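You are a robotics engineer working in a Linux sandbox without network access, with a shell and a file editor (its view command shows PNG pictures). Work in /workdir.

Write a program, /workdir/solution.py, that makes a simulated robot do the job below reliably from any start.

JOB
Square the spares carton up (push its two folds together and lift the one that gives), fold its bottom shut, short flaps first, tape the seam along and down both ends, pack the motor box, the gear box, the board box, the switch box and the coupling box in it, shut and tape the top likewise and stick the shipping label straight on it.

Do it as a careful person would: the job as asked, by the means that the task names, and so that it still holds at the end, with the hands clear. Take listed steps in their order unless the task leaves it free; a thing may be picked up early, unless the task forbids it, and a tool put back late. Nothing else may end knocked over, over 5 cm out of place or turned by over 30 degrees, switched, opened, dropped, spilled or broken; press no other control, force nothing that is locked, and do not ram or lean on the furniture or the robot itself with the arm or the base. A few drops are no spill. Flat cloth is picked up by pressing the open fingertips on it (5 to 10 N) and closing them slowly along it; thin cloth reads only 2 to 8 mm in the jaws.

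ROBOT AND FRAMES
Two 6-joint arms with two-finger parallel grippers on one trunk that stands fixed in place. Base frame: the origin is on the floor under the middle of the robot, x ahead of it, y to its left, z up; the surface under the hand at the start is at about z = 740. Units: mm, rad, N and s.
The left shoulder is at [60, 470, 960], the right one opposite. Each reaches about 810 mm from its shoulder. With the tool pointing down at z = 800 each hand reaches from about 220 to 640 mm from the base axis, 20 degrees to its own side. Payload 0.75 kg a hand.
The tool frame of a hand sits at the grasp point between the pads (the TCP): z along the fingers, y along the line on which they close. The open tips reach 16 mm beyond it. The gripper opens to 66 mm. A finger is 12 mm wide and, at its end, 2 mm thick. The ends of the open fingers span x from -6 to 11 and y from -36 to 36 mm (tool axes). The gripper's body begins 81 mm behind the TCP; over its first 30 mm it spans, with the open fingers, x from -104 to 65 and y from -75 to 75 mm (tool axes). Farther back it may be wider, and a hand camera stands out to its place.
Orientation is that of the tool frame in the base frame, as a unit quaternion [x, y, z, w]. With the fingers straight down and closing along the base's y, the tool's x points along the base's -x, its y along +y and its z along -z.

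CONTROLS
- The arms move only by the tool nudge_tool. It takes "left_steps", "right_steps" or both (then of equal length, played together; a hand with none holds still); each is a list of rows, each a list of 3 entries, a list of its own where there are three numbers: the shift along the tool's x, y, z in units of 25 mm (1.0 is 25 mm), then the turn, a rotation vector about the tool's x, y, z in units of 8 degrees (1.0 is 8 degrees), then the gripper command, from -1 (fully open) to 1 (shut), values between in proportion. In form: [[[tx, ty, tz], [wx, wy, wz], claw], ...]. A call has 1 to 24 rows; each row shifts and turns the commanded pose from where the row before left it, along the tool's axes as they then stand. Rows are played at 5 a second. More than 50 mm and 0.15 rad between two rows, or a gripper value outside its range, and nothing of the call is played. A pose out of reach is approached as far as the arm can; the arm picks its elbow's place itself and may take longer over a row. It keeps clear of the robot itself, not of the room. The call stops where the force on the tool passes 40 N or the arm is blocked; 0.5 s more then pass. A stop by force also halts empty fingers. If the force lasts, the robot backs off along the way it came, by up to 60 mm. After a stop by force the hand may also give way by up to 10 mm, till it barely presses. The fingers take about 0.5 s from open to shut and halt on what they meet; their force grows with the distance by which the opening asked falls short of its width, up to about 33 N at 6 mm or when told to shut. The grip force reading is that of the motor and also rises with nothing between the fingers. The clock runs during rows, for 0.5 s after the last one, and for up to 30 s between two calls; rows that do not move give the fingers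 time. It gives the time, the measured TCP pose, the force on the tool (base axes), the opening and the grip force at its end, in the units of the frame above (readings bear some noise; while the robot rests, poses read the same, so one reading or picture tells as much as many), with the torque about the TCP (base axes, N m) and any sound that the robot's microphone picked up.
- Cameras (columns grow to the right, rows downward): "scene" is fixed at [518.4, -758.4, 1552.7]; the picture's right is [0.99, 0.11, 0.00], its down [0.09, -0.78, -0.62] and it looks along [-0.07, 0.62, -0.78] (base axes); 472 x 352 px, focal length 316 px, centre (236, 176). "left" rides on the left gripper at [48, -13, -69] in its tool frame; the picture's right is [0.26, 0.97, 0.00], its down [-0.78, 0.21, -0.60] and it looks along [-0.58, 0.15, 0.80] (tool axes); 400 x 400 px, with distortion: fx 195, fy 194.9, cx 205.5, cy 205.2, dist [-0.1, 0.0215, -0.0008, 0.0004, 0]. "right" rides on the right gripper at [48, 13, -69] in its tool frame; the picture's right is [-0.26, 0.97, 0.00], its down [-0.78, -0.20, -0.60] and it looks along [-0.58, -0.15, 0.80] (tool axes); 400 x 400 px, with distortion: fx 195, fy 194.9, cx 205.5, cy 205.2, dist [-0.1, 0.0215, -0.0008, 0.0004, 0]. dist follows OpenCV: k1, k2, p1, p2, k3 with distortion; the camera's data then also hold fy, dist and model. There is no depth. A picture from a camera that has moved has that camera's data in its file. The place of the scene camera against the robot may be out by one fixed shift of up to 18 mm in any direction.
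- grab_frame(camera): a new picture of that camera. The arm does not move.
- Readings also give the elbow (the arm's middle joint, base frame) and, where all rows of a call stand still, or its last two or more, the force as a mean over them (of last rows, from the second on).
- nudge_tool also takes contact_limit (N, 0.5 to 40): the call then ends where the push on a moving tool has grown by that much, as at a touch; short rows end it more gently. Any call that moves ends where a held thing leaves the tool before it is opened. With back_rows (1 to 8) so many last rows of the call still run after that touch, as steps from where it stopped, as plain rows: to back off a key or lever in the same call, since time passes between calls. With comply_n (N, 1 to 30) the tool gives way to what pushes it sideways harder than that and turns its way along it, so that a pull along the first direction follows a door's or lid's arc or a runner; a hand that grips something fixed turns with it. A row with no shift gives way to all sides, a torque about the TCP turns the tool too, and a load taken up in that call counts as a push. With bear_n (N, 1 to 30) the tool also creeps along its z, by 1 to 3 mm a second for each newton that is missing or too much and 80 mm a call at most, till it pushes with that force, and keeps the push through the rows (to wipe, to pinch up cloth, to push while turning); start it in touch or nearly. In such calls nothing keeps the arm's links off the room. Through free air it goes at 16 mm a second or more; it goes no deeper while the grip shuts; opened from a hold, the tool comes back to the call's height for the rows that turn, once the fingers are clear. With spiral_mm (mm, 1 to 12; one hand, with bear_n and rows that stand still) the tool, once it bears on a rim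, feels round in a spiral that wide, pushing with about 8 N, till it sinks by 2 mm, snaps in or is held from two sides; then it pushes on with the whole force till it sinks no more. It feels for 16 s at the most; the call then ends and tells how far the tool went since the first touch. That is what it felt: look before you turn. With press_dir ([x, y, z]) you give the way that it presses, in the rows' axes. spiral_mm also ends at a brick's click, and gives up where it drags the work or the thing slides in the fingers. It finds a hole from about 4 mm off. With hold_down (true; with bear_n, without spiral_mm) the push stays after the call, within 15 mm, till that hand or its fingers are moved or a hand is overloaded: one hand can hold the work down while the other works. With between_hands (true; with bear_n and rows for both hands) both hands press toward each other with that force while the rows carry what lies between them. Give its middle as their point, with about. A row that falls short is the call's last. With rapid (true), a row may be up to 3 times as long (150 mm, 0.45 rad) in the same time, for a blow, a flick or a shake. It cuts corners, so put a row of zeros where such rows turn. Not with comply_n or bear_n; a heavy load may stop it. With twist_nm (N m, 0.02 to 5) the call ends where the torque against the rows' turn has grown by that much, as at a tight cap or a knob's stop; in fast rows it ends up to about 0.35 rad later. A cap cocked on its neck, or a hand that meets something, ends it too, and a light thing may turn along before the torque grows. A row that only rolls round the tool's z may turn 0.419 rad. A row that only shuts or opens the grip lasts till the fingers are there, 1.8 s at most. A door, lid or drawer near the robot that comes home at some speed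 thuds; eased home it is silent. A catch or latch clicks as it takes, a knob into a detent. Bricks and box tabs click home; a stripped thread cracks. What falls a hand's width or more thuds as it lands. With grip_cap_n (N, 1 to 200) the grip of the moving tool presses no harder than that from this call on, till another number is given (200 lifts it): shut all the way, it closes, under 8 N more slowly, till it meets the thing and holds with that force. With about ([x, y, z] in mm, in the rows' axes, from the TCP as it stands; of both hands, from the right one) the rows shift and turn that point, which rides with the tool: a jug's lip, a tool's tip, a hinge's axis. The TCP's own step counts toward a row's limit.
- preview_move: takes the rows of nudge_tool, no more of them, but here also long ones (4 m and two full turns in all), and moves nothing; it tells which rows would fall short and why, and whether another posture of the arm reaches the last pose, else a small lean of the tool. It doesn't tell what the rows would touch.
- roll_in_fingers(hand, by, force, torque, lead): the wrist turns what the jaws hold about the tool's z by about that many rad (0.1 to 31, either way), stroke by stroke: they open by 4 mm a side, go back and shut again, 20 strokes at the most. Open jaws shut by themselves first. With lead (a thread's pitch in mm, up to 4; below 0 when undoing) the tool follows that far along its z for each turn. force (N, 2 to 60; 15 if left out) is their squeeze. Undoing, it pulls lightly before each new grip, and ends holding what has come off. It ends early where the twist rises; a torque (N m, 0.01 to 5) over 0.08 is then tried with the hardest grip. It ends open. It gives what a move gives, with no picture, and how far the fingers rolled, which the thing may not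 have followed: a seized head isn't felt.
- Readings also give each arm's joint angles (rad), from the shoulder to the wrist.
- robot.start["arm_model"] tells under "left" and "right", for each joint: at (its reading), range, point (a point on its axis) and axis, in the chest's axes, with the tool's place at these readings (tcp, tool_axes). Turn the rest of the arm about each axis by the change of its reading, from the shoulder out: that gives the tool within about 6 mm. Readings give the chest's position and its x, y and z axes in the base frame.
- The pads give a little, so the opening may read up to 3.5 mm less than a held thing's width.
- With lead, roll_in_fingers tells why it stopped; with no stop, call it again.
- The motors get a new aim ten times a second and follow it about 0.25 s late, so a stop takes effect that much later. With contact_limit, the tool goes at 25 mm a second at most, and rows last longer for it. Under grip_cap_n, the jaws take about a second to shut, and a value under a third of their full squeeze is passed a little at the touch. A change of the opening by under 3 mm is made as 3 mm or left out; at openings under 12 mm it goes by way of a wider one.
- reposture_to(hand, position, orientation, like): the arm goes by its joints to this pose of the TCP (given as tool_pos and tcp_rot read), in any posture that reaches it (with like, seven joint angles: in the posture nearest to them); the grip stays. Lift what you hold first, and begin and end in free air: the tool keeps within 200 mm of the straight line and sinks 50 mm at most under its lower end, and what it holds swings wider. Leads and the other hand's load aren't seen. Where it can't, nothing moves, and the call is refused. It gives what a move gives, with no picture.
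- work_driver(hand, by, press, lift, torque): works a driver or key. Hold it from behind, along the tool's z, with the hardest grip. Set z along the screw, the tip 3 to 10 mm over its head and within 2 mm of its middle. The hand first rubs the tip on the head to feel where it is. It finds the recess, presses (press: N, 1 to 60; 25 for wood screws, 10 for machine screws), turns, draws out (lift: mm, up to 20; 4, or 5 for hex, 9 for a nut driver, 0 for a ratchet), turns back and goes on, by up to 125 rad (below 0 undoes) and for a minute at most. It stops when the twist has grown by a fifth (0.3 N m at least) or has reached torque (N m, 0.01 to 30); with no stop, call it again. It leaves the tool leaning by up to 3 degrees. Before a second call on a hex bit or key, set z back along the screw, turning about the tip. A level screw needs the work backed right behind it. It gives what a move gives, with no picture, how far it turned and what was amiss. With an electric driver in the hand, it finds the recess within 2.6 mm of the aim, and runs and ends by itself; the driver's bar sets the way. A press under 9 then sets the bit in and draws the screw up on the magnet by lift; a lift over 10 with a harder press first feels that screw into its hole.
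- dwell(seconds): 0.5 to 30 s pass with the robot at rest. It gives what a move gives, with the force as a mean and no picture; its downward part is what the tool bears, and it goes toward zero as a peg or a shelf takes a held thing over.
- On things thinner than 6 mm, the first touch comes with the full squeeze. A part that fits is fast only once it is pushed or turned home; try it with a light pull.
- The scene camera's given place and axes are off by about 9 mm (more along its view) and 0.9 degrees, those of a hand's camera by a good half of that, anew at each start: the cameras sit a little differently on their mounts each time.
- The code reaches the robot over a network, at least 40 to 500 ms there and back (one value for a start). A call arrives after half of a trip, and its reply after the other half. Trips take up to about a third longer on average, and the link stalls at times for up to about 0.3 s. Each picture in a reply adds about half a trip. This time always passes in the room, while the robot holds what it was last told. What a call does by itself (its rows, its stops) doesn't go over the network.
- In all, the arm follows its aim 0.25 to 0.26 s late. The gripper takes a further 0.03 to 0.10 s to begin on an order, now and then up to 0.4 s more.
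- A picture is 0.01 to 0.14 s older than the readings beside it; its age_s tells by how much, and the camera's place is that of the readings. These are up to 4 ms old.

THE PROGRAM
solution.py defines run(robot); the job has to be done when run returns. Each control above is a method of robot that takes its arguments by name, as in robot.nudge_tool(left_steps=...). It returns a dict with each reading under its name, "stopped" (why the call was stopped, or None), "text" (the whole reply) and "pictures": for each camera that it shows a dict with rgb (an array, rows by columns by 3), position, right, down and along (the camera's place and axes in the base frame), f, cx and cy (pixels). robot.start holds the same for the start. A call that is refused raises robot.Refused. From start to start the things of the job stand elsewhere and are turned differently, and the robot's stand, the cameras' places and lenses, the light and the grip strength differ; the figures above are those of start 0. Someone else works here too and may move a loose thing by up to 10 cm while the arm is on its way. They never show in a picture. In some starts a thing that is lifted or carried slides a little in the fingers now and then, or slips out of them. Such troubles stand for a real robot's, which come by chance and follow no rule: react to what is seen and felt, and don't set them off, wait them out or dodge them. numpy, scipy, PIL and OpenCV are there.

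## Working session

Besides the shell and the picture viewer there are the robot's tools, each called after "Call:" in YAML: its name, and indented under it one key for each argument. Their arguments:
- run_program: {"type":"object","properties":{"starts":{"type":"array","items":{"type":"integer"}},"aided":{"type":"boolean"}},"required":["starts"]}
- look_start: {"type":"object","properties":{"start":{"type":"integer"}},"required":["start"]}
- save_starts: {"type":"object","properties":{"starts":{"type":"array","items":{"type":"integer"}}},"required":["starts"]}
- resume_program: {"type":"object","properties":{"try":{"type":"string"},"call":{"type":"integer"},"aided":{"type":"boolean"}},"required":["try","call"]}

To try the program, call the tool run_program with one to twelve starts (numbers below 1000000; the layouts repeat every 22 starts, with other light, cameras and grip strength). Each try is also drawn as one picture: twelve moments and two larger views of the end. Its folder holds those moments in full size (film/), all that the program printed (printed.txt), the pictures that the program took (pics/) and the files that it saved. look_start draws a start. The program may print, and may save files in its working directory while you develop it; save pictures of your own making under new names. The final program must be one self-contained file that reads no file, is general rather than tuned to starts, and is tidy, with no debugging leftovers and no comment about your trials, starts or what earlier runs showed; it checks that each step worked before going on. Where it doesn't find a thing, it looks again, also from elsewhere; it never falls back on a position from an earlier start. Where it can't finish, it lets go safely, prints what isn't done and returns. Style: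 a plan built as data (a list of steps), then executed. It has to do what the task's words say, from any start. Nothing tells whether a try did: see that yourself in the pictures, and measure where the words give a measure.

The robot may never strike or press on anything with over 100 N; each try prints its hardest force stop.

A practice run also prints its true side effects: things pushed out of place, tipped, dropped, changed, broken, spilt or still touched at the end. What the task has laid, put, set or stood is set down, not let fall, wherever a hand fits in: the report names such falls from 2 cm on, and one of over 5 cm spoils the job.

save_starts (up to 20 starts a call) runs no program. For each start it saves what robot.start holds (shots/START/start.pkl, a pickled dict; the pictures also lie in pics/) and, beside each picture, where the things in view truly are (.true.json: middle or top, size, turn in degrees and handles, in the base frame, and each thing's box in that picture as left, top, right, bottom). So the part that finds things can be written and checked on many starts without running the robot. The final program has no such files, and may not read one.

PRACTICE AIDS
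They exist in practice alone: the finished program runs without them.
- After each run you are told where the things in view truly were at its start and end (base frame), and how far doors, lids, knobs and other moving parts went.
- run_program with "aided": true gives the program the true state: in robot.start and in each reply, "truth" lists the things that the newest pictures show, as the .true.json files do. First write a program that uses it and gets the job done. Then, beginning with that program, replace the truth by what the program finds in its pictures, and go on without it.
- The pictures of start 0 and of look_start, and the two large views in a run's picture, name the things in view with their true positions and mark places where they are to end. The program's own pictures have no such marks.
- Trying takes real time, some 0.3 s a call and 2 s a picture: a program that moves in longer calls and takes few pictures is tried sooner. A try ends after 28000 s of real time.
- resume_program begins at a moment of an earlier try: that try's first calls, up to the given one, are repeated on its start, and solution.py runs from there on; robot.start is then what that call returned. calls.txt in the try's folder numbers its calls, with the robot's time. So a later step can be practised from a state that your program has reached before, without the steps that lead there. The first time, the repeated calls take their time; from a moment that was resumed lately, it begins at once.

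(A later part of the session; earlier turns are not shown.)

```bash
cd /workdir; cat src/f_arms.py; cat src/g_bench.py
```

```text
# ------------------------------------------------------------------ motion

ROWS, ROW_SHIFT, ROW_TURN = 24, 49.5, 0.149
STIFFNESS = vec(76, 160, 220, 45, 42, 12)
GRAVITY = vec(0, 0, -9.81)
STRAIGHT_WRIST = 0.25
TRAVEL_ROOM = 22.0
TABLE_TOP = block(vec(700, -200, TABLE - 50), np.eye(3), (1000, 2200, 100))
NOTHING = np.zeros((0, 4))
UPRIGHT, EITHER_WRIST = (False,), (False, True)


def joint_path(hand, route):
    """Postures along a route of postures, at most one row apart."""
    path = [route[0]]
    for a, b in zip(route, route[1:]):
        position, axes = forward(hand, np.linspace(a, b, 13))
        shift = np.linalg.norm(np.diff(position, axis=0), axis=1).max()
        twist = np.linalg.norm(np.diff(axes, axis=0), axis=(1, 2)).max() / np.sqrt(2)
        count = int(np.ceil(max(12 * shift / 46, 12 * twist / 0.14, np.abs(b - a).max() / 0.2)))
        path += list(np.linspace(a, b, count + 1)[1:])


class Arm:
    """One arm's aim, what it holds, and the commands that get it there despite sag and friction."""

    def __init__(self, hand, aim):
        self.hand, self.aim, self.gap = hand, aim, OPEN
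        self.sense, self.bias = np.zeros(6), np.zeros(6)
        self.command, self.command_known = forward(hand, aim), False
        self.force = np.zeros(3)
        self.hold(NOTHING)

    def hold(self, balls, mass=0.0, middle=np.zeros(3), contact=vec(0, 0, TIP)):
        """Say what the hand holds, and with which point it pushes; all in the tool frame."""
        self.held, self.mass, self.middle, self.contact = balls, mass, middle, contact

    @property
    def pose(self):
        return forward(self.hand, self.aim)

    @property
    def waypoint(self):
        return self.pose + (self.gap, self.force)

    @property
    def flipped(self):
        return self.aim[4] < 0

    def balls(self, postures, gap):
        return arm_balls(self.hand, postures, np.vstack([self.held, hand_balls(self.hand, gap)]))

    def order(self, q, offset):
        """Take q as the aim; gives the joint angles to command for it."""
        self.sense = np.clip(self.sense + (q - self.aim) / 0.004, -1, 1)
        self.aim = q
        position, axes, elbow, wrist, _ = links(self.hand, q)
        own = joint_torques(self.hand, q, [
            (0.3 * SHOULDER[self.hand] + 0.7 * elbow, 0.8 * GRAVITY, 2),
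            ((elbow + wrist) / 2, 0.75 * GRAVITY, 3), (wrist + axes[:, 2] * 75, 0.85 * GRAVITY, 6)])
        load = joint_torques(self.hand, q, [(position + axes @ self.middle, self.mass * GRAVITY, 6),
                                            (position + axes @ self.contact, -self.force, 6)])
        sag = own * vec(0, 0.0028, 0.0027, 0.017, 0.004, 0) + load / STIFFNESS
        friction = vec(0.0047, 0.0032 + 0.0012 * abs(own[1]), 0.008, 0.002, 0.0016, 0.005)
        command = q - offset - sag - self.bias + friction * self.sense
        command[2] = max(command[2], CRANK + 0.2)
        return command

    def row(self, q, gap, force, offset):
        """The row of nudge_tool that leads toward a posture, an opening and a push."""
        self.force = force
        shift, axes = compose(invert(self.command), forward(self.hand, self.order(q, offset)))
        shift, twist = (np.round(step * limit / max(limit, norm(step)), 6)
                        for step, limit in ((shift, ROW_SHIFT), (spin_of(axes), ROW_TURN)))
        self.command, self.gap = compose(self.command, (shift, spin(twist))), gap
        return [(shift / 25).tolist(), (twist / np.radians(8)).tolist(), float(1 - 2 * gap / OPEN)]


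class Rig:
    """The robot in true coordinates.

    A waypoint is (position, axes, opening of the fingers), and may have a force to push with.
    """

    def __init__(self, robot):
        self.robot, self.reading = robot, robot.start
        self.calibration = Calibration(robot.start)
        self.arms = {hand: Arm(hand, joints(robot.start, hand)) for hand in HANDS}
        self.things = {'table': [TABLE_TOP], 'platform': [PLATFORM]}
        self.random = np.random.default_rng(1)
        self.heard = ''

    def posture(self, hand):
        return joints(self.reading, hand) + self.calibration.offset[hand]

    def pose(self, hand):
        return forward(hand, self.posture(hand))

    def gap(self, hand):
        return self.reading[f'{hand}_finger_gap']

    def lag(self, hand):
        """How far the point with which the tool pushes is from where it should be."""
        arm, (position, axes) = self.arms[hand], self.pose(hand)
        return position - arm.pose[0] + (axes - arm.pose[1]) @ arm.contact

    def look(self, camera, shrink=1):
        self.reading = {**self.reading, **self.robot.grab_frame(camera=camera)}
        view = self.calibration.place(View(self.reading, camera, shrink))
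        for hand, arm in self.arms.items():
            view.hide_balls(arm.balls(self.posture(hand), SHUT)[:len(arm.held)], 8)
        return view

    def call(self, control, hands, **arguments):
        """Use a control that moves; after a stop, the arms carry on from where they are."""
        try:
            self.reading = getattr(self.robot, control)(**arguments)
            self.heard += self.reading.get('heard') or ''
            trouble = self.reading['stopped']
            if not trouble and 'out of reach' in self.reading['text']:
                trouble = 'a pose was out of reach'
        except self.robot.Refused as refusal:
            trouble = f'refused: {refusal}'
        if trouble:
            for hand in hands:
                arm = self.arms[hand]
                arm.aim, arm.force = self.posture(hand), np.zeros(3)
                arm.sense, arm.bias = np.zeros(6), np.zeros(6)
                arm.command, arm.command_known = forward(hand, joints(self.reading, hand)), False
            raise (Slipped if 'left the tool' in trouble else Failed)(trouble)

    def play(self, stages, **options):
        """Run each hand through its list of (posture, opening, force), one row for each."""
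        for first in range(0, min(map(len, stages.values())), ROWS):
            rows = {f'{hand}_steps': [self.arms[hand].row(*state, self.calibration.offset[hand])
                                      for state in stage[first:first + ROWS]]
                    for hand, stage in stages.items()}
            self.call('nudge_tool', stages, **rows, **options)

    def reposture(self, hand, q):
        arm = self.arms[hand]
        command = arm.order(q, self.calibration.offset[hand])
        arm.command, arm.command_known = forward(hand, command), True
        self.call('reposture_to', [hand], hand=hand, position=arm.command[0].tolist(),
                  orientation=Rotation.from_matrix(arm.command[1]).as_quat().tolist(),
                  like=np.insert(command * MIRROR[hand], 2, 0).tolist())

    def together(self, paths, stride=36.0, swing=0.12, **options):
        """Straight moves through each hand's waypoints, at most stride mm and swing rad a row."""
        if not all(map(len, paths.values())):
            return
        paths = {hand: [self.arms[hand].waypoint] + list(points) for hand, points in paths.items()}
        counts = np.max([[max(step_count(a, b, stride, swing),
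                              int(2.4 * norm(force_of(b) - force_of(a)) / stride))
                          for a, b in zip(points, points[1:])] for points in paths.values()], axis=0)
        stages = {hand: [] for hand in paths}
        for hand, points in paths.items():
            flipped = self.arms[hand].flipped
            if follow(hand, points, flipped, self.calibration.offset[hand])[1] < -6:
                raise Failed(f'the {hand} arm cannot follow its way')
            for a, b, count in zip(points, points[1:], counts):
                gaps = np.linspace(a[2] if min(a[2], b[2]) >= 12 else b[2], b[2], count + 1)
                forces = np.linspace(force_of(a), force_of(b), count + 1)
                postures = [inverse(hand, pose, flipped)[0] for pose in blend(a, b, count)]
                stages[hand] += zip(postures, gaps[1:], forces[1:])
        self.play(stages, **options)

    def move(self, hand, points, stride=36.0, swing=0.12, **options):
        self.together({hand: points}, stride, swing, **options)

    def shift(self, hand, shift, stride=36.0):
        self.move(hand, [shifted(self.arms[hand].waypoint[:3], shift)], stride)

    def grip(self, hand, gap, **options):
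        arm = self.arms[hand]
        self.play({hand: [(arm.aim, gap, arm.force)] * 2}, **options)

    def settle(self, hand):
        """In free air, take out what is left of the arm's error."""
        arm = self.arms[hand]
        aim, arm.aim = arm.aim, self.posture(hand)
        arm.bias = arm.bias + arm.aim - aim
        self.play({hand: [(aim, arm.gap, arm.force)] * 2})

    def room(self, hand, postures, gap, touched=(), without=()):
        """The arm's clearance in each posture; fingers and load may be touching some things."""
        arm, other = self.arms[hand], self.arms[OTHER[hand]]
        balls = arm.balls(postures, gap)
        room = np.full(balls.shape[:-1], 200.0)
        if 'arm' not in without:
            room = room_to_balls(balls, other.balls(other.aim, other.gap))
        tool = np.s_[..., :-len(FOREARM_BALLS) - len(UPPER_ARM_BALLS)]
        room[tool] = np.minimum(room, room_to_balls(balls, np.array([[*SHOULDER[hand], 110]])))[tool]
        for first, names in ((0, set(self.things) - set(touched)),
                             (len(arm.held) + FINGER_BALLS, set(self.things) & set(touched))):
            blocks = [part for name in names - set(without) for part in self.things[name]]
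            if blocks:
                room[..., first:] = np.minimum(room[..., first:],
                                               room_to_blocks(balls[..., first:, :], blocks))
        return room.min(-1)

    def path_through(self, hand, points, flips):
        """Postures through the waypoints with the handier of the wrist's two ways, and the slack."""
        aim, offset = self.arms[hand].aim, self.calibration.offset[hand]
        return max((follow(hand, points, flipped, offset) for flipped in flips),
                   key=lambda way: min(way[1], 20) - np.abs(way[0][0] - aim).sum() / 2)

    def ease(self, hand, points, touched=(), without=('arm',), flips=EITHER_WRIST):
        """The margin, in mm, by which an arm can follow waypoints clear of everything."""
        path, slack = self.path_through(hand, points, flips)
        if slack < 0:
            return slack
        gap = max(point[2] for point in points)
        return min(slack, self.room(hand, path, gap, touched, without).min())

    def route(self, hand, goal, gap):
        """Postures of a free way: the straight one, ever higher ones, then ones that swerve."""
        ends = np.array([self.arms[hand].aim, goal])
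        room_at_ends = self.room(hand, ends, gap)
        lift, inset = vec(0, -1, 0, 0, 0, 0), vec(1, 1, 3, 1, 1, 1) / 10
        lifts = sorted(itertools.product((0, 0.12, 0.25, 0.45), repeat=2), key=sum)
        least, best_vias, best_path = np.inf, None, None
        for attempt in range(400):
            if attempt < len(lifts):
                vias = np.linspace(*(ends + np.outer(lifts[attempt], lift)), 3)
            else:
                swerve = self.random.normal(size=(3, 6)) * vec(3, 2, 3, 5, 4, 5) * [[1], [3], [1]]
                vias = np.clip(best_vias + swerve * self.random.uniform(0.05, 0.5) / 10,
                               LOWEST + inset, HIGHEST - inset)
            path = joint_path(hand, [ends[0], *vias, goal])
            away = np.abs(path[:, None] - ends).max(2)
            need = np.minimum(TRAVEL_ROOM, (room_at_ends - 2 + 40 * away).min(1))
            lack = (need - self.room(hand, path, gap)).max() + 100 * (path < LOWEST).any()
            if lack <= 0:
                return path
            if lack + len(path) / 10 < least:
                least, best_vias, best_path = lack + len(path) / 10, vias, path
        if least - len(best_path) / 10 > TRAVEL_ROOM / 2:
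            raise Failed(f'no free way for the {hand} arm')
        return best_path

    def travel(self, hand, goal, gap):
        """Go to a posture by a free way; rows cannot straighten the wrist, so repostures do that."""
        arm = self.arms[hand]
        path, stage = self.route(hand, goal, gap), []
        arm.bias, arm.force = np.zeros(6), np.zeros(3)
        if not arm.command_known:
            self.reposture(hand, arm.aim)
        bent = np.abs(path[:, 4]) > STRAIGHT_WRIST
        bent[[0, -1]] = True
        for i in np.flatnonzero(bent)[1:]:
            if bent[i - 1] and path[i - 1, 4] * path[i, 4] > 0:
                stage.append((path[i], gap, arm.force))
            else:
                self.play({hand: stage})
                self.reposture(hand, path[i])
                stage = []
        self.play({hand: stage + [(goal, gap, arm.force)]})

    def enter(self, hand, points, flips=EITHER_WRIST):
        """Go to the first of the waypoints, in a posture from which the others can be followed."""
        path, slack = self.path_through(hand, points, flips)
        if slack < -5:
            raise Failed(f'out of the {hand} arm\'s reach')
        self.travel(hand, path[0], points[0][2])


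# --------------------------------------------------------------- the bench

UNSEEN = [block(vec(600, -200, TABLE + 40), np.eye(3), (800, 2200, 80)),
          block(vec(880, -400, TABLE + 140), np.eye(3), (400, 900, 280))]


def looking(hand, eye, target, roll=0.0):
    """Waypoint with the hand's camera at eye and the target seen clear of the fingers."""
    axes = axes_zx(target - eye, SHOULDER[hand] - eye - UP * 300) @ turn(2, roll)
    axes = axes @ turn(1, 0.44) @ turn(0, -CAMERA[hand][1] / 83)
    return eye - axes @ CAMERA[hand], axes, OPEN


def shade(balls, eye, points):
    """The share of the points that the balls hide from an eye."""
    rays, offsets = points - eye, balls[:, :3] - eye
    along = offsets @ (rays / np.linalg.norm(rays, axis=1, keepdims=True)).T
    return ((offsets ** 2).sum(1)[:, None] - along ** 2 < (balls[:, 3:] + 12) ** 2).any(0).mean()


def nearer_hand(point):
    return min(HANDS, key=lambda hand: norm(point[:2] - SHOULDER[hand][:2]))


class Bench(Rig):
    """The robot together with what it has seen of the things on the table."""

    def __init__(self, robot):
        super().__init__(robot)
        self.things['unseen'] = UNSEEN
        self.carton = self.gun = self.gun_home = self.gun_grip = self.label = self.site = None
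        self.depth = self.clear = None
        self.stacks, self.gun_aside = [0.0, 0.0], 0.0

    def put_carton(self, carton):
        self.carton, self.things['carton'] = carton, list(carton.blocks())

    def put_gun(self, place):
        self.gun, self.things['gun'] = place, gun_blocks(gun_lying(*place))

    def put_label(self, place):
        self.label, self.things['feeder'] = place, [feeder_block(*place), label_block(*place)]

    def loose(self, without=()):
        """The blocks of what stands on the table."""
        return [part for name, blocks in self.things.items() for part in blocks
                if name not in ('table', 'platform', 'unseen', *without)]

    def rest(self, hand):
        """Move an arm aside, to where it hides little of the carton from the scene camera."""
        arm, side = self.arms[hand], np.sign(SHOULDER[hand][1])
        points = (corners(self.things['carton']).reshape(-1, 3) if self.carton
                  else np.insert(GRID[30:90:10, 120:240:10].reshape(-1, 2), 2, TABLE, axis=1))
        postures = [vec(side * waist, -0.45, 1.9, 0, 1.2, 0) for waist in (-0.1, 0.25, 0.6, 0.95)]
        eye = self.calibration.scene[0]
        goal = min(postures, key=lambda q: shade(arm.balls(q, OPEN), eye, points) + side * q[0] / 30)
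        if np.abs(goal - arm.aim).max() > 0.15:
            self.travel(hand, goal, OPEN)

    def make_way(self, hand, points):
        """Send the other arm aside if it is near where this one is to go."""
        path = self.path_through(hand, points, EITHER_WRIST)[0]
        if self.room(hand, path, OPEN, without=self.things).min() < 70:
            self.rest(OTHER[hand])

    def peek(self, target, height=300.0, hand=None, toward=None):
        """A hand camera's view of a point from above."""
        hand = hand or nearer_hand(target)
        toward = unit((SHOULDER[hand] - target) * (1, 1, 0)) if toward is None else toward
        for back, higher in itertools.product(range(80, 600, 60), (0, 60)):
            point = looking(hand, target + UP * (height + higher) + toward * back, target)
            if self.ease(hand, [point], flips=UPRIGHT) > 15:
                self.make_way(hand, [point])
                self.enter(hand, [point], UPRIGHT)
                return self.look(hand)
        raise Failed('no place to look from')

    def sight_of(self, view, name, colour):
        """The evidence for a thing in a view, with all other known things hidden."""
        others = self.loose([name])
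        if others:
            view.hide_pieces(list(corners(others)), 2)
        return Sight.of(view, colour)

    def see_carton(self, make, guess, spread, free_hands=HANDS, views=()):
        """Find the carton as make(values); where the view is poor, look again and from elsewhere."""
        guess, spread = vec(*guess), vec(*spread)
        centre, views = make(guess).centre, list(views)
        for attempt in range(3):
            if attempt == 1:
                for hand in free_hands:
                    self.rest(hand)
                views += [self.look(hand, 2) for hand in HANDS if hand not in free_hands
                          and not len(self.arms[hand].held)
                          and norm(self.pose(hand)[0] - centre) < 330]
            if attempt == 2:
                views += [self.peek(centre, 260, hand) for hand in free_hands[-1:]]
            sights = [self.sight_of(view, 'carton', 'brown')
                      for view in views + [self.look('scene')]]
            wider = spread * np.where(np.arange(len(spread)) < 3, 1 + attempt, 1)
            match = locate(lambda v: corners(make(v).blocks()), guess, wider, sights)
            doubt = np.diag(np.linalg.inv(match.information + np.diag(wider ** -2))) ** 0.5
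            last_word = attempt >= 1 + bool(free_hands)
            if match.good(0.7 - 0.05 * attempt, 45) and doubt[:3].max() < 1.2 + 3 * last_word:
                self.put_carton(make(match.values))
                return match.values
        raise Failed('the carton does not show where or as it should be')

    def see_box(self, name, views, reach):
        """Look for a box in the views, within reach of where it was; True if it is found."""
        allowed = (self.depth > 0) & ~cells_near(self.loose([name]), 3)
        if self.gun is not None:
            allowed &= ~cells_near(gun_blocks(gun_lying(*self.gun)), 30)
        if name in self.things:
            allowed &= cells_near(self.things[name], reach)
        found = find_box(name, views, allowed, any_way_up=reach > 200)
        if found is not None:
            self.things[name] = [found]
        return found is not None
```

```bash
cd /workdir; cat src/l_taping.py src/m_flip.py src/n_packing.py src/y_site.py; cat dev/hook.py; cat dev/mk.py; cat dev/x13.py
```

```text
# ------------------------------------------------------------ steps: taping

GUN_MASS, GUN_HANDLE_WIDTH = 0.33, 22.0
GUN_TAKEN, GUN_CARRIED = vec(-48, 0, -3, 35, 0), vec(-51, 0, -3.5, 51.5, 0)
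HOVER = 14.0


@dataclass
class Stretch:
    """A part of the tape's way: the stations in the air before it, and those on the card.

    A station is the roller's middle along the seam and above it, and the gun's slope.
    The roller may be off the card's plane by leeway; the tape is heard to rip as it sticks.
    """
    approach: list
    stations: list
    normal: tuple = (0, 0, 1)
    force: float = 6.0
    leeway: float = 4.0
    rips: int = 2


FAR_END = Stretch([(-170, 62, 70), (-160, -10, 84)], [(-136, -46, 86), (-136, -4, 86)],
                  (-1, 0, 0), 6.0, 14)
SEAM = [Stretch([(-150, 30, 80)], [(-112, 12, 76), (-50, 12, 76)]),
        Stretch([], [(-56, 12, 76), (10, 12, 74)]),
        Stretch([], [(4, 12, 74), (70, 12, 72)]),
        Stretch([], [(64, 12, 72), (116, 12, 70)])]
NEAR_END = Stretch([(150, 22, 44)], [(136, -2, 20), (136, -42, 20)], (1, 0, 0), 4.5, 10)
CUT = [(152, 10, 36), (110, 70, 52), (50, 80, 58)]
TAPING = [station for part in (FAR_END, *SEAM, NEAR_END)
          for station in part.approach + part.stations] + CUT


def tool_on_gun(grip):
    """The tool's pose in the gun's frame; grip is its place on the handle, its lean and its skew."""
    lean, skew = grip[3:]
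    axes = yawed(skew) @ axes_zy(vec(sin(lean), 0, -cos(lean)), vec(0, -1, 0))
    return grip[:3] + vec(0, HANDLE[0, 1], 0), axes


def gun_way(carton, grip, stations, shift=(0, 0, 0)):
    """Waypoints that lead the gun's roller through the stations, shifted along the carton's axes."""
    (left, front, _), way = carton.axes.T, []
    for along, above, slope in stations:
        axes = np.column_stack([-left * cos(slope) - UP * sin(slope),
                                UP * cos(slope) - left * sin(slope), front])
        pose = carton.at(*vec(along, 0, above) + shift) - axes @ ROLLER, axes
        way.append(compose(pose, tool_on_gun(grip)) + (SHUT,))
    return way


def hold_gun(arm, grip):
    origin, axes = invert(tool_on_gun(grip))
    balls = np.column_stack([origin + GUN_BALLS[:, :3] @ axes.T, GUN_BALLS[:, 3]])
    arm.hold(balls, GUN_MASS, origin + axes @ ROLL, origin + axes @ ROLLER)


def edge_hold(carton):
    """The left hand's waypoints to hold the carton down beside the gun's way."""
    toward = heading(carton.yaw + 150, 32)
    axes = axes_zx(toward, cross(toward, UP))
    point = touching(carton.at(84, -68, 0), UP, axes, SHUT)
    return [shifted(point, UP * 35), pushing(point, -UP * 12)]


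def on_lying_gun(place, grip, gap, rise):
    """Waypoints from above the lying gun down to a grip on it."""
    point = compose(gun_lying(*place), tool_on_gun(grip)) + (gap,)
    return [shifted(point, UP * rise), point]


def see_lying_gun(bench):
    """Find the gun anew with the right hand's camera; gives by how much it is off."""
    before = bench.gun
    views = [bench.look('right')]
    match = locate(lambda v: gun_red_parts(gun_lying(*v)), before, (6, 6, 3),
                   [Sight.of(views[0], 'red')])
    place = match.values if match.good(0.6, 40) else None
    for height in (260, 380):
        if place is None:
            views += [bench.peek(vec(*before[:2], TABLE), height, 'right'), bench.look('scene')]
            place = find_gun(views, cells_near(bench.things['gun'], 200))
    if place is None:
        raise Failed('the tape gun is not to be seen')
    place[2] = before[2] + (place[2] - before[2] + 180) % 360 - 180
    bench.put_gun(place)
    return norm((place - before) * (1, 1, 2)) + 100 * (len(views) > 1)


def see_held_gun(bench):
    """Find how the gun sits in the fingers."""
    if abs(bench.gap('right') + 1 - GUN_HANDLE_WIDTH) > 5:
        raise Slipped('the tape gun is gone from the fingers')
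    view, tool = bench.look('right'), bench.pose('right')
    view.hidden = view.border
    for spread in vec(4, 2, 3, 4, 2), vec(15, 3, 6, 10, 3):
        match = locate(lambda grip: gun_red_parts(compose(tool, invert(tool_on_gun(grip)))),
                       bench.gun_grip, spread, [Sight.of(view, 'red')])
        if match.good(0.45, 90):
            bench.gun_grip = match.values
            break
    hold_gun(bench.arms['right'], bench.gun_grip)


def take_gun(bench):
    """Grip the handle from the side; the gun then droops till its handle rests against the hand."""
    for _ in range(3):
        bench.enter('right', on_lying_gun(bench.gun, GUN_TAKEN, OPEN, 90), UPRIGHT)
        if see_lying_gun(bench) < 25:
            break
    bench.move('right', on_lying_gun(bench.gun, GUN_TAKEN, OPEN, 40), 10)
    bench.settle('right')
    bench.grip('right', SHUT)
    if abs(bench.gap('right') + 1 - GUN_HANDLE_WIDTH) > 4.5:
        raise Failed('the fingers did not close on the gun\'s handle')
    bench.gun_grip, bench.gun_aside, bench.things['gun'] = GUN_CARRIED, 0.0, []
    bench.move('right', [pushing(on_lying_gun(bench.gun, GUN_TAKEN, SHUT, 40)[0], UP * 3)], 5)
    hold_gun(bench.arms['right'], GUN_CARRIED)
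    bench.move('right', on_lying_gun(bench.gun, GUN_CARRIED, SHUT, 110)[:1], 10, 0.06)
    see_held_gun(bench)


def roll_tape(bench, stretch):
    """Press the roller on and roll it along; where no tape is heard, try beside that line."""
    carton, normal, before = bench.carton, vec(*stretch.normal), bench.heard.count('rip')

    def lead(stations, aside, height, stride, force=0.0):
        shift = vec(0, bench.gun_aside + aside, 0) + normal * height
        bench.move('right', [pushing(point, carton.axes @ normal * -force) for point
                             in gun_way(carton, bench.gun_grip, stations, shift)], stride, 0.06)

    height, first, last = 0.0, stretch.stations[:1], stretch.stations[-1:]
    lead(stretch.approach, 0, 0, 14)
    for aside in (0, 9, -9, 18, -18):
        see_held_gun(bench)
        lead(first, aside, height + HOVER, 14)
        bench.settle('right')
        for _ in range(4):
            lead(first, aside, height, 4, stretch.force)
            error = bench.lag('right') @ carton.axes @ normal
            if abs(error) < stretch.leeway:
                break
            height += error
            if abs(height) > 28:
                raise Failed('the roller does not meet the carton where it should')
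        lead(stretch.stations[1:], aside, height, 4, stretch.force)
        lead(last, aside, height + HOVER, 6)
        if bench.heard.count('rip') - before >= stretch.rips:
            bench.gun_aside += aside
            return
    raise Failed('the tape does not stick')


def tape_far_end(bench):
    bench.enter('right', gun_way(bench.carton, bench.gun_grip, TAPING), UPRIGHT)
    roll_tape(bench, FAR_END)


def tape_seam(bench):
    """Once the tape holds the flaps, the left hand moves out of the gun's way."""
    roll_tape(bench, SEAM[0])
    bench.shift('left', UP * 25, 8)
    way = edge_hold(bench.carton)
    bench.move('left', way[:1], 20, 0.1)
    bench.move('left', way[1:], 8)
    for stretch in SEAM[1:]:
        roll_tape(bench, stretch)


def tape_near_end(bench):
    roll_tape(bench, NEAR_END)
    bench.move('right', gun_way(bench.carton, bench.gun_grip, CUT), 12, 0.06)
    bench.shift('left', UP * 40, 10)


def return_gun(bench):
    """The gun lands on its nose and settles flat as the hand comes down."""
    arm = bench.arms['right']
    bench.rest('left')
    see_held_gun(bench)
    landing = vec(*bench.gun_grip[:3], GUN_TAKEN[3], bench.gun_grip[4])
    above, down = on_lying_gun(bench.gun_home, landing, SHUT, 70)
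    bench.enter('right', on_lying_gun(bench.gun_home, bench.gun_grip, SHUT, 100)[:1] + [above, down],
                UPRIGHT)
    bench.move('right', [above], 10, 0.06)
    bench.settle('right')
    bench.move('right', [pushing(down, -UP * 4)], 5)
    arm.hold(NOTHING)
    bench.move('right', [down], 4)
    bench.grip('right', 50)
    bench.put_gun(bench.gun_home)
    bench.move('right', on_lying_gun(bench.gun, GUN_TAKEN, OPEN, 90)[:1], 15)
    see_lying_gun(bench)


# -------------------------------------------- steps: turning the carton over

TURNING_AXIS, TURNING_HEIGHT, SQUEEZE = -78.0, 180.0, 11.0


def turning_ways(carton, site):
    """Each hand's waypoints to squeeze the carton by its short walls and roll it onto the site.

    The left hand's two fingertips turn it; the right hand's shut ones are the pivot.
    """
    start = carton.at(0, 0, TURNING_AXIS)
    end = vec(*site[:2], TABLE - TURNING_AXIS)

    def grips(share, rise, clear, force):
        middle = start + (end - start) * share
        middle[2] += rise * (TABLE + TURNING_HEIGHT - middle[2])
        yaw = carton.yaw + (site[2] - carton.yaw) * share
        left, front, _ = yawed(yaw).T
        jaws = spin(left * -np.radians(15 + 180 * share)) @ front
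        dip = 8 * cos(180 * share)
        turner = axes_zy(-left * cos(dip) - cross(left, jaws) * sin(dip), jaws)
        pivot = axes_zx(heading(yaw - 24, 8), -UP)
        reach = left * (LENGTH / 2 + BOARD + clear)
        return (pushing(touching(middle + reach, left, turner, 60), -left * force),
                pushing(touching(middle - reach, -left, pivot, SHUT), left * force))

    stages = [grips(0, 0, 30, 0), grips(0, 0, 5, 0), grips(0, 0, 0, SQUEEZE)]
    stages += [grips(share, 1, 0, SQUEEZE) for share in np.linspace(0, 1, 13)]
    stages += [grips(1, -0.04, 0, SQUEEZE), grips(1, 0, 5, 0), grips(1, 0, 30, 0)]
    return dict(zip(HANDS, map(list, zip(*stages))))


def turn_carton_over(bench):
    for hand in HANDS:
        bench.rest(hand)
    see_standing(bench)
    for hand, way in turning_ways(bench.carton, bench.site).items():
        bench.enter(hand, way)
        bench.settle(hand)
    if see_standing(bench, ()) > 20:
        raise Failed('the carton has been moved')
    ways = turning_ways(bench.carton, bench.site)

    def go(stages, stride):
        bench.together({hand: way[stages] for hand, way in ways.items()}, stride, 0.08)

    go(np.s_[:2], 10)
    go(np.s_[2:3], 5)
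    if max(norm(bench.lag(hand)) for hand in HANDS) > 16:
        raise Failed('the hands do not meet the carton as they should')
    go(np.s_[3:4], 7)
    go(np.s_[4:-3], 12)
    go(np.s_[-3:-2], 7)
    go(np.s_[-2:], 6)
    bench.put_carton(Carton.standing(*bench.site, shut_below=True))
    for hand in HANDS:
        bench.rest(hand)
    see_standing(bench)


# ----------------------------------------------------------- steps: packing

STACK_PLACES, PACKING_HEIGHT = (48.0, -48.0), 215.0


def lower_stack(bench, name):
    """The stack to put a box on, so that both stay as low as can be when all are in."""
    waiting = [name] + [other for other in BOXES if other in bench.things and other != name]
    heights = vec(*(size_of(bench.things[other][0])[2] for other in waiting))
    return min(itertools.product((0, 1), repeat=len(waiting)), key=lambda stacks: round(max(
        bench.stacks[stack] + heights[np.equal(stacks, stack)].sum() for stack in (0, 1))))[0]


def stack_places(carton, size, stack, height):
    """A box on a stack of that height, turned in each of four ways."""
    return [box_block(size, *carton.at(STACK_PLACES[stack], 0, 0)[:2], carton.yaw + more,
                      TABLE + 2 * BOARD + height) for more in (0, 180, 90, 270)]


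def enter_carton(bench, hand, name, carry):
    """Line the hand up with the opening, which is barely wider, and go in between the flaps."""
    before = bench.carton
    see_standing(bench, (), views=[bench.look(hand, 2)])
    turned = bench.carton.axes @ before.axes.T
    carry.place = np.vstack([bench.carton.centre + turned @ (carry.place[0] - before.centre),
                             carry.place[1:] @ turned.T])
    above, down = onto(carry.place, carry.grip, SHUT, carry.rise)
    rim = bench.carton.at(0, 0, FLAP)[2] - down[0][2]
    bench.move(hand, [above, shifted(down, UP * (rim - 48))], 18)
    bench.settle(hand)
    bench.move(hand, [shifted(down, UP * (rim - 94))], 7)
    if bench.lag(hand)[2] > 8:
        bench.move(hand, [above], 18)
        raise Failed('the hand caught on a flap')


def pack_box(bench, name):
    stack, size = lower_stack(bench, name), size_of(bench.things[name][0])
    places = stack_places(bench.carton, size, stack, bench.stacks[stack])
    carry = plan_carry(bench, 'right', name, places, PACKING_HEIGHT - bench.stacks[stack], 3,
                       ('table', 'carton'))
    if not carry:
        raise Failed(f'no grip takes the {name} into the carton')
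    carry_box(bench, 'right', name, carry, (bring_box, enter_carton, set_box_down))
    bench.stacks[stack] += size[2]
    del bench.things[name]


# ------------------------------------------------ steps: choosing the site

def site_jobs(bench, carton):
    """The work at a site, the likeliest to fail first: hand, waypoints and what they may touch."""
    site = (*carton.centre[:2], carton.yaw)
    yield 'right', gun_way(carton, GUN_CARRIED, TAPING), ('table', 'gun')
    yield 'left', left_closing_way(carton), ('table',)
    yield 'right', right_closing_way(carton.opened(90 if carton.shut_below else 54)), ('table',)
    yield 'right', front_flap_way(carton), ('table',)
    if not carton.shut_below:
        yield 'right', bracing_way(carton), ()
        yield 'right', [drawn_back(steadying_grip(carton), 60, OPEN), steadying_grip(carton)], ()
    for hand, way in turning_ways(bench.carton if carton.shut_below else carton, site).items():
        yield hand, way if carton.shut_below else way[:4], ('table',)


def site_ease(bench, carton, floor):
    """The margin by which the carton can be worked on where it stands; floor cuts it short."""
    obstacles, skewed = bench.loose(['carton']) + [PLATFORM], 90 if carton.shut_below else 52
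    ease = min(cell_value(bench.depth, corners(carton.blocks()[:4]).reshape(-1, 3)).min() + 38,
               room_between(carton.blocks(), obstacles) - 15,
               room_between(carton.opened(skewed).blocks(), obstacles))
    for hand, way, ignored in site_jobs(bench, carton):
        if ease <= floor:
            break
        if 'gun' in ignored:
            hold_gun(bench.arms[hand], GUN_CARRIED)
        ease = min(ease, bench.ease(hand, way, (), ('arm', 'carton', *ignored),
                                    UPRIGHT if 'gun' in ignored else EITHER_WRIST))
        bench.arms[hand].hold(NOTHING)
    return ease


def label_ease(bench, carton, pinches, ease, floor):
    """What is left of a site's margin when the label has to be put on there too."""
    trial = copy.copy(bench)
    trial.things = dict(bench.things)
    trial.put_carton(replace(carton, upper=(90,) * 4))
    for margin, worth in ((15, np.inf), (9, 14), (4, 8)):
        if min(ease, worth) > floor and plan_label(trial, pinches, margin):
            return min(ease, worth)
    return ease - 40


def choose_site(bench, shut_below):
    """Find the place for the standing carton with the most room and reach for all the work."""
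    best, site, pinches = -150.0, vec(450, -190, 120), label_pinches(bench)
    for scale in np.linspace(1, 0.1, 400):
        other = site + bench.random.normal(size=3) * scale * (40, 40, 10)
        carton = Carton.standing(*other, shut_below=shut_below)
        ease = site_ease(bench, carton, best)
        if shut_below and ease > max(best, 0):
            ease = max(label_ease(bench, carton, pinches, ease, best), ease / 100)
        if ease > best:
            best, site = ease, other
    if best < -5:
        raise Failed('no room to stand the carton')
    bench.site = site
# ---- development hook: logs to log.txt
import sys as _sys,pickle as _pickle,traceback as _tb,time as _time,json as _json,builtins as _bi
_LOG=[];_N=[0];_B=[None];SNAP=set();START=-1;_TRUTH={};_RD={};_CMD={'left':[],'right':[]};_MOVES=[]
np.set_printoptions(precision=1,suppress=True,linewidth=200)
def log(*a): _LOG.append(' '.join(str(x) for x in a))
def print(*a): log('PRINT',*a);_bi.print(*[str(x)[:150] for x in a])
def _where():
    f=_sys._getframe(2);out=[]
    while f:
        n=f.f_code.co_name
        if n in('perform','run'): break
        if n not in('call','play','together','move','shift','_call','_look','<listcomp>','_see','inner','_tog'): out.append(f'{n}:{f.f_lineno}')
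        f=f.f_back
    return out
def _short(n): return n.replace('spares carton','').replace(' bottom flap','B').replace(' top flap','T').replace(' wall','W').strip()
def _truth(reply,what='spares'):
    T=reply.get('truth') or []
    _TRUTH.update({t['name']:t for t in T});out=[]
    for t in sorted(T,key=lambda t:t['name']):
        if what in t['name'] and 'inside' not in t['name']:
            if 'now' in t:
                if abs(t['now'])>1.5: out.append(f"{_short(t['name'])} {t['now']:.0f}")
            else: out.append(f"{_short(t['name'])} {[round(c) for c in t.get('centre',t.get('top',[]))]} y{t.get('yaw')} t{t.get('tilt')}")
    return '; '.join(out)
class _Proxy:
    def __init__(s,r): s.r=r;s.start=r.start;s.Refused=r.Refused
    def __getattr__(s,n):
        def inner(**k):
            x=getattr(s.r,n)(**k);_N[0]+=1;s.last=x
            _RD[_N[0]]={**{a:b for a,b in x.items() if a not in('pictures','arm_model')},'pictures':{c:{**p,'rgb':cv2.imencode('.png',p['rgb'])[1]} for c,p in (x.get('pictures') or {}).items()}}
            for l in x['text'].split('\n'):
                if 'heard' in l: log('   >>',l[:150],'t',x['time'])
            return x
        return inner
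def _i(v): return '('+','.join(f'{x:.0f}'.replace('-0','0') for x in v)+')'
def _est(s,h):
    a=s.arms[h];p,ax=a.pose;J=np.column_stack([joint_torques(h,a.aim,[(p+ax@a.contact,e,6)]) for e in np.eye(3)]);W=1/vec(.3,.8,1.5,.2,.2,.1)
    return a.force+np.linalg.lstsq(J*W[:,None],STIFFNESS*(a.aim-a.bias-s.posture(h))*W,rcond=None)[0]
_order0=Arm.order
def _order(s,q,o): c=_order0(s,q,o);_CMD[s.hand].append(c.copy());return c
Arm.order=_order
_call0=Rig.call
def _call(s,control,hands,**k):
    w=_where();rec={h:dict(n=_N[0]+1,hand=h,control=control,where=w[:3],cmds=_CMD[h][:],before=joints(s.reading,h),offset=s.calibration.offset[h],**copy.deepcopy({a:b for a,b in s.arms[h].__dict__.items() if a not in('held','hand')})) for h in hands}
    for h in hands: _CMD[h].clear()
    try: _call0(s,control,hands,**k)
    except Failed as e:
        log(f'#{_N[0]} STOP {w[:3]} {str(e)[:80]}',*[vec(*s.reading[h+'_contact_force']) for h in hands]);raise
    for h in hands: _MOVES.append(dict(rec[h],after=joints(s.reading,h),felt=s.reading[h+'_contact_force']))
    if not w[0].startswith(('travel','reposture')):
        log(f"#{_N[0]} t{s.reading['time']:.0f} {' '.join(w[:2] if w[0][:4] in('grip','sett','pinc') else w[:1])}",*[f"| {h[0]} lag{_i(s.lag(h))} r{np.degrees(norm(spin_of(s.pose(h)[1].T@s.arms[h].pose[1]))):.0f} g{s.gap(h):.1f} F{_i(s.arms[h].force)} est{_i(_est(s,h))} rd{norm(s.reading[h+'_contact_force']):.0f}" for h in hands])
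        if any(x.split(':')[0] in SNAP for x in w): snap(s)
Rig.call=_call
SPLIT={};CAM={}
_tog0=Rig.together
def _tog(s,paths,*a,**k):
    n=next((SPLIT[x.split(':')[0]] for x in _where() if x.split(':')[0] in SPLIT),0);L=len(next(iter(paths.values())))
    if not n: return _tog0(s,paths,*a,**k)
    for i in range(0,L,n):
        _tog0(s,{h:list(w)[i:i+n] for h,w in paths.items()},*a,**k);snap(s)
        for h in paths:
            if h in CAM: s.robot.grab_frame(camera=CAM[h])
Rig.together=_tog
def snap(s,what='spares',camera='scene'):
    x=s.robot.grab_frame(camera=camera);log(f'    snap {_N[0]}:',_truth(x,what))
_look0=Rig.look
def _look(s,camera,*a):
    v=_look0(s,camera,*a);_truth(s.robot.last);return v
Rig.look=_look
_see0=Bench.see_carton
def _see(s,make,guess,spread,*a,**k):
    try: v=_see0(s,make,guess,spread,*a,**k)
    except Failed: log(f'  #{_N[0]} see FAILED guess',vec(*guess),'| truth',_truth(s.robot.last));raise
    c=s.carton;m,o=c.wall('front')[:2];log(f'  #{_N[0]} see',vec(*guess),'->',v,'front',m+o*2,'| truth',_truth(s.robot.last));return v
Bench.see_carton=_see
_perform0=perform
def perform(bench,step):
    _B[0]=bench;t=_time.process_time();log(f"== {step.purpose} {step.arguments} call {_N[0]} t{bench.reading['time']:.0f}")
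    ok=_perform0(bench,step);log(f'   cpu {_time.process_time()-t:.0f} site',bench.site)
    mark(bench);return ok
def mark(bench):
    log('MARK',_N[0]);state={k:v for k,v in bench.__dict__.items() if k not in('robot','reading','arms','calibration','carton')}
    state.update(arms={h:a.__dict__ for h,a in bench.arms.items()},calibration=bench.calibration.__dict__,carton=bench.carton and bench.carton.__dict__,truth=dict(_TRUTH))
    _pickle.dump(state,open(f'state{_N[0]:04d}.pkl','wb'))
_run0=run
def experiment(start): pass
def run(robot):
    global START
    p=vec(*robot.start['pictures']['scene']['position']) if 'scene' in (robot.start.get('pictures') or {}) else vec(0,0,0)
    START=next((int(s) for s,q in STARTS.items() if norm(p-q)<.01),-1);log('START',START);experiment(START)
    try:
        if RESUME:
            import base64,zlib
            _N[0],state=RESUME[0],_pickle.loads(zlib.decompress(base64.b64decode(RESUME[1])));init0=Bench.__init__
            def init(b,r):
                Rig0=Calibration.__init__;Calibration.__init__=lambda *a:None;init0(b,r);Calibration.__init__=Rig0;state.pop('truth',None)
                b.calibration.__dict__.update(state.pop('calibration'))
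                for h,a in state.pop('arms').items(): b.arms[h].__dict__.update(a)
                c=state.pop('carton');b.carton=c and Carton(**c);b.__dict__.update(state);log('resumed; lags',[b.lag(h) for h in HANDS])
            Bench.__init__=init
        _run0(_Proxy(robot))
    except Exception: log(_tb.format_exc());_bi.print(_tb.format_exc()[-600:])
    finally:
        open('log.txt','w').write('\n'.join(_LOG)+'\n');_pickle.dump(_RD,open('readings.pkl','wb'));_pickle.dump(_MOVES,open('moves.pkl','wb'))
"python dev/mk.py [experiment.py]: builds solution.py; with an argument, the logging hook and the experiment are appended"
import glob,sys,pickle,os,json
src=''.join(open(f).read() for f in sorted(glob.glob('/workdir/src/*.py')))
if len(sys.argv)>1:
    if not os.path.exists('/workdir/dev/starts.json'):
        json.dump({s:pickle.load(open(f'/workdir/shots/{s}/start.pkl','rb'))['pictures']['scene']['position'] for s in range(80)},open('/workdir/dev/starts.json','w'),default=list)
    res=None
    if len(sys.argv)>2:
        import base64,zlib
        res=(int(sys.argv[3]),base64.b64encode(zlib.compress(open(sorted(glob.glob(f'/workdir/runs/{sys.argv[2]}*/state{int(sys.argv[3]):04d}.pkl'))[0],'rb').read())).decode())
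    src+=f'\n\nRESUME={res!r}'
    src+='\n\nSTARTS='+open('/workdir/dev/starts.json').read()+'\n'+open('/workdir/dev/hook.py').read()+open(sys.argv[1]).read()
compile(src,'solution.py','exec');open('/workdir/solution.py','w').write(src);print(len(src.split('\n')),'lines')
_perform1=perform
def perform(bench,step):
    n=bench.heard.count('rip');ok=_perform1(bench,step)
    if step.action.__name__.startswith('tape'): log('   RIPS',bench.heard.count('rip')-n,'aside',bench.gun_aside,'grip',bench.gun_grip)
    if not ok or step.action.__name__ not in('park_box','choose_site','pack_box'): snap(bench)
    if step.action.__name__ in('pack_box','park_box'): log('   boxes',_truth(bench.robot.last,' box'))
    if ok and step.action is return_gun:
        try:
            c=bench.carton;bench.peek(c.at(100,0,0),150,'left',c.axes[:,0]);log('   TAPEPIC',_N[0]);bench.rest('left');mark(bench)
        except Failed as e: log('no tape pic',e)
    return ok
_sl=see_laid_label
def see_laid_label(b):
    g=b.label;_sl(b);t=_TRUTH.get('shipping label');t and log(f'  #{_N[0]} label',g,'->',b.label,'truth',t['centre'],t['yaw']+90,t['foot_top_z'])
_lay=plan_label
def plan_label(b,P,m):
    p=_lay(b,P,m)
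    if b is _B[0]: log('   plan_label',m,p and p[:2])
    return p
```

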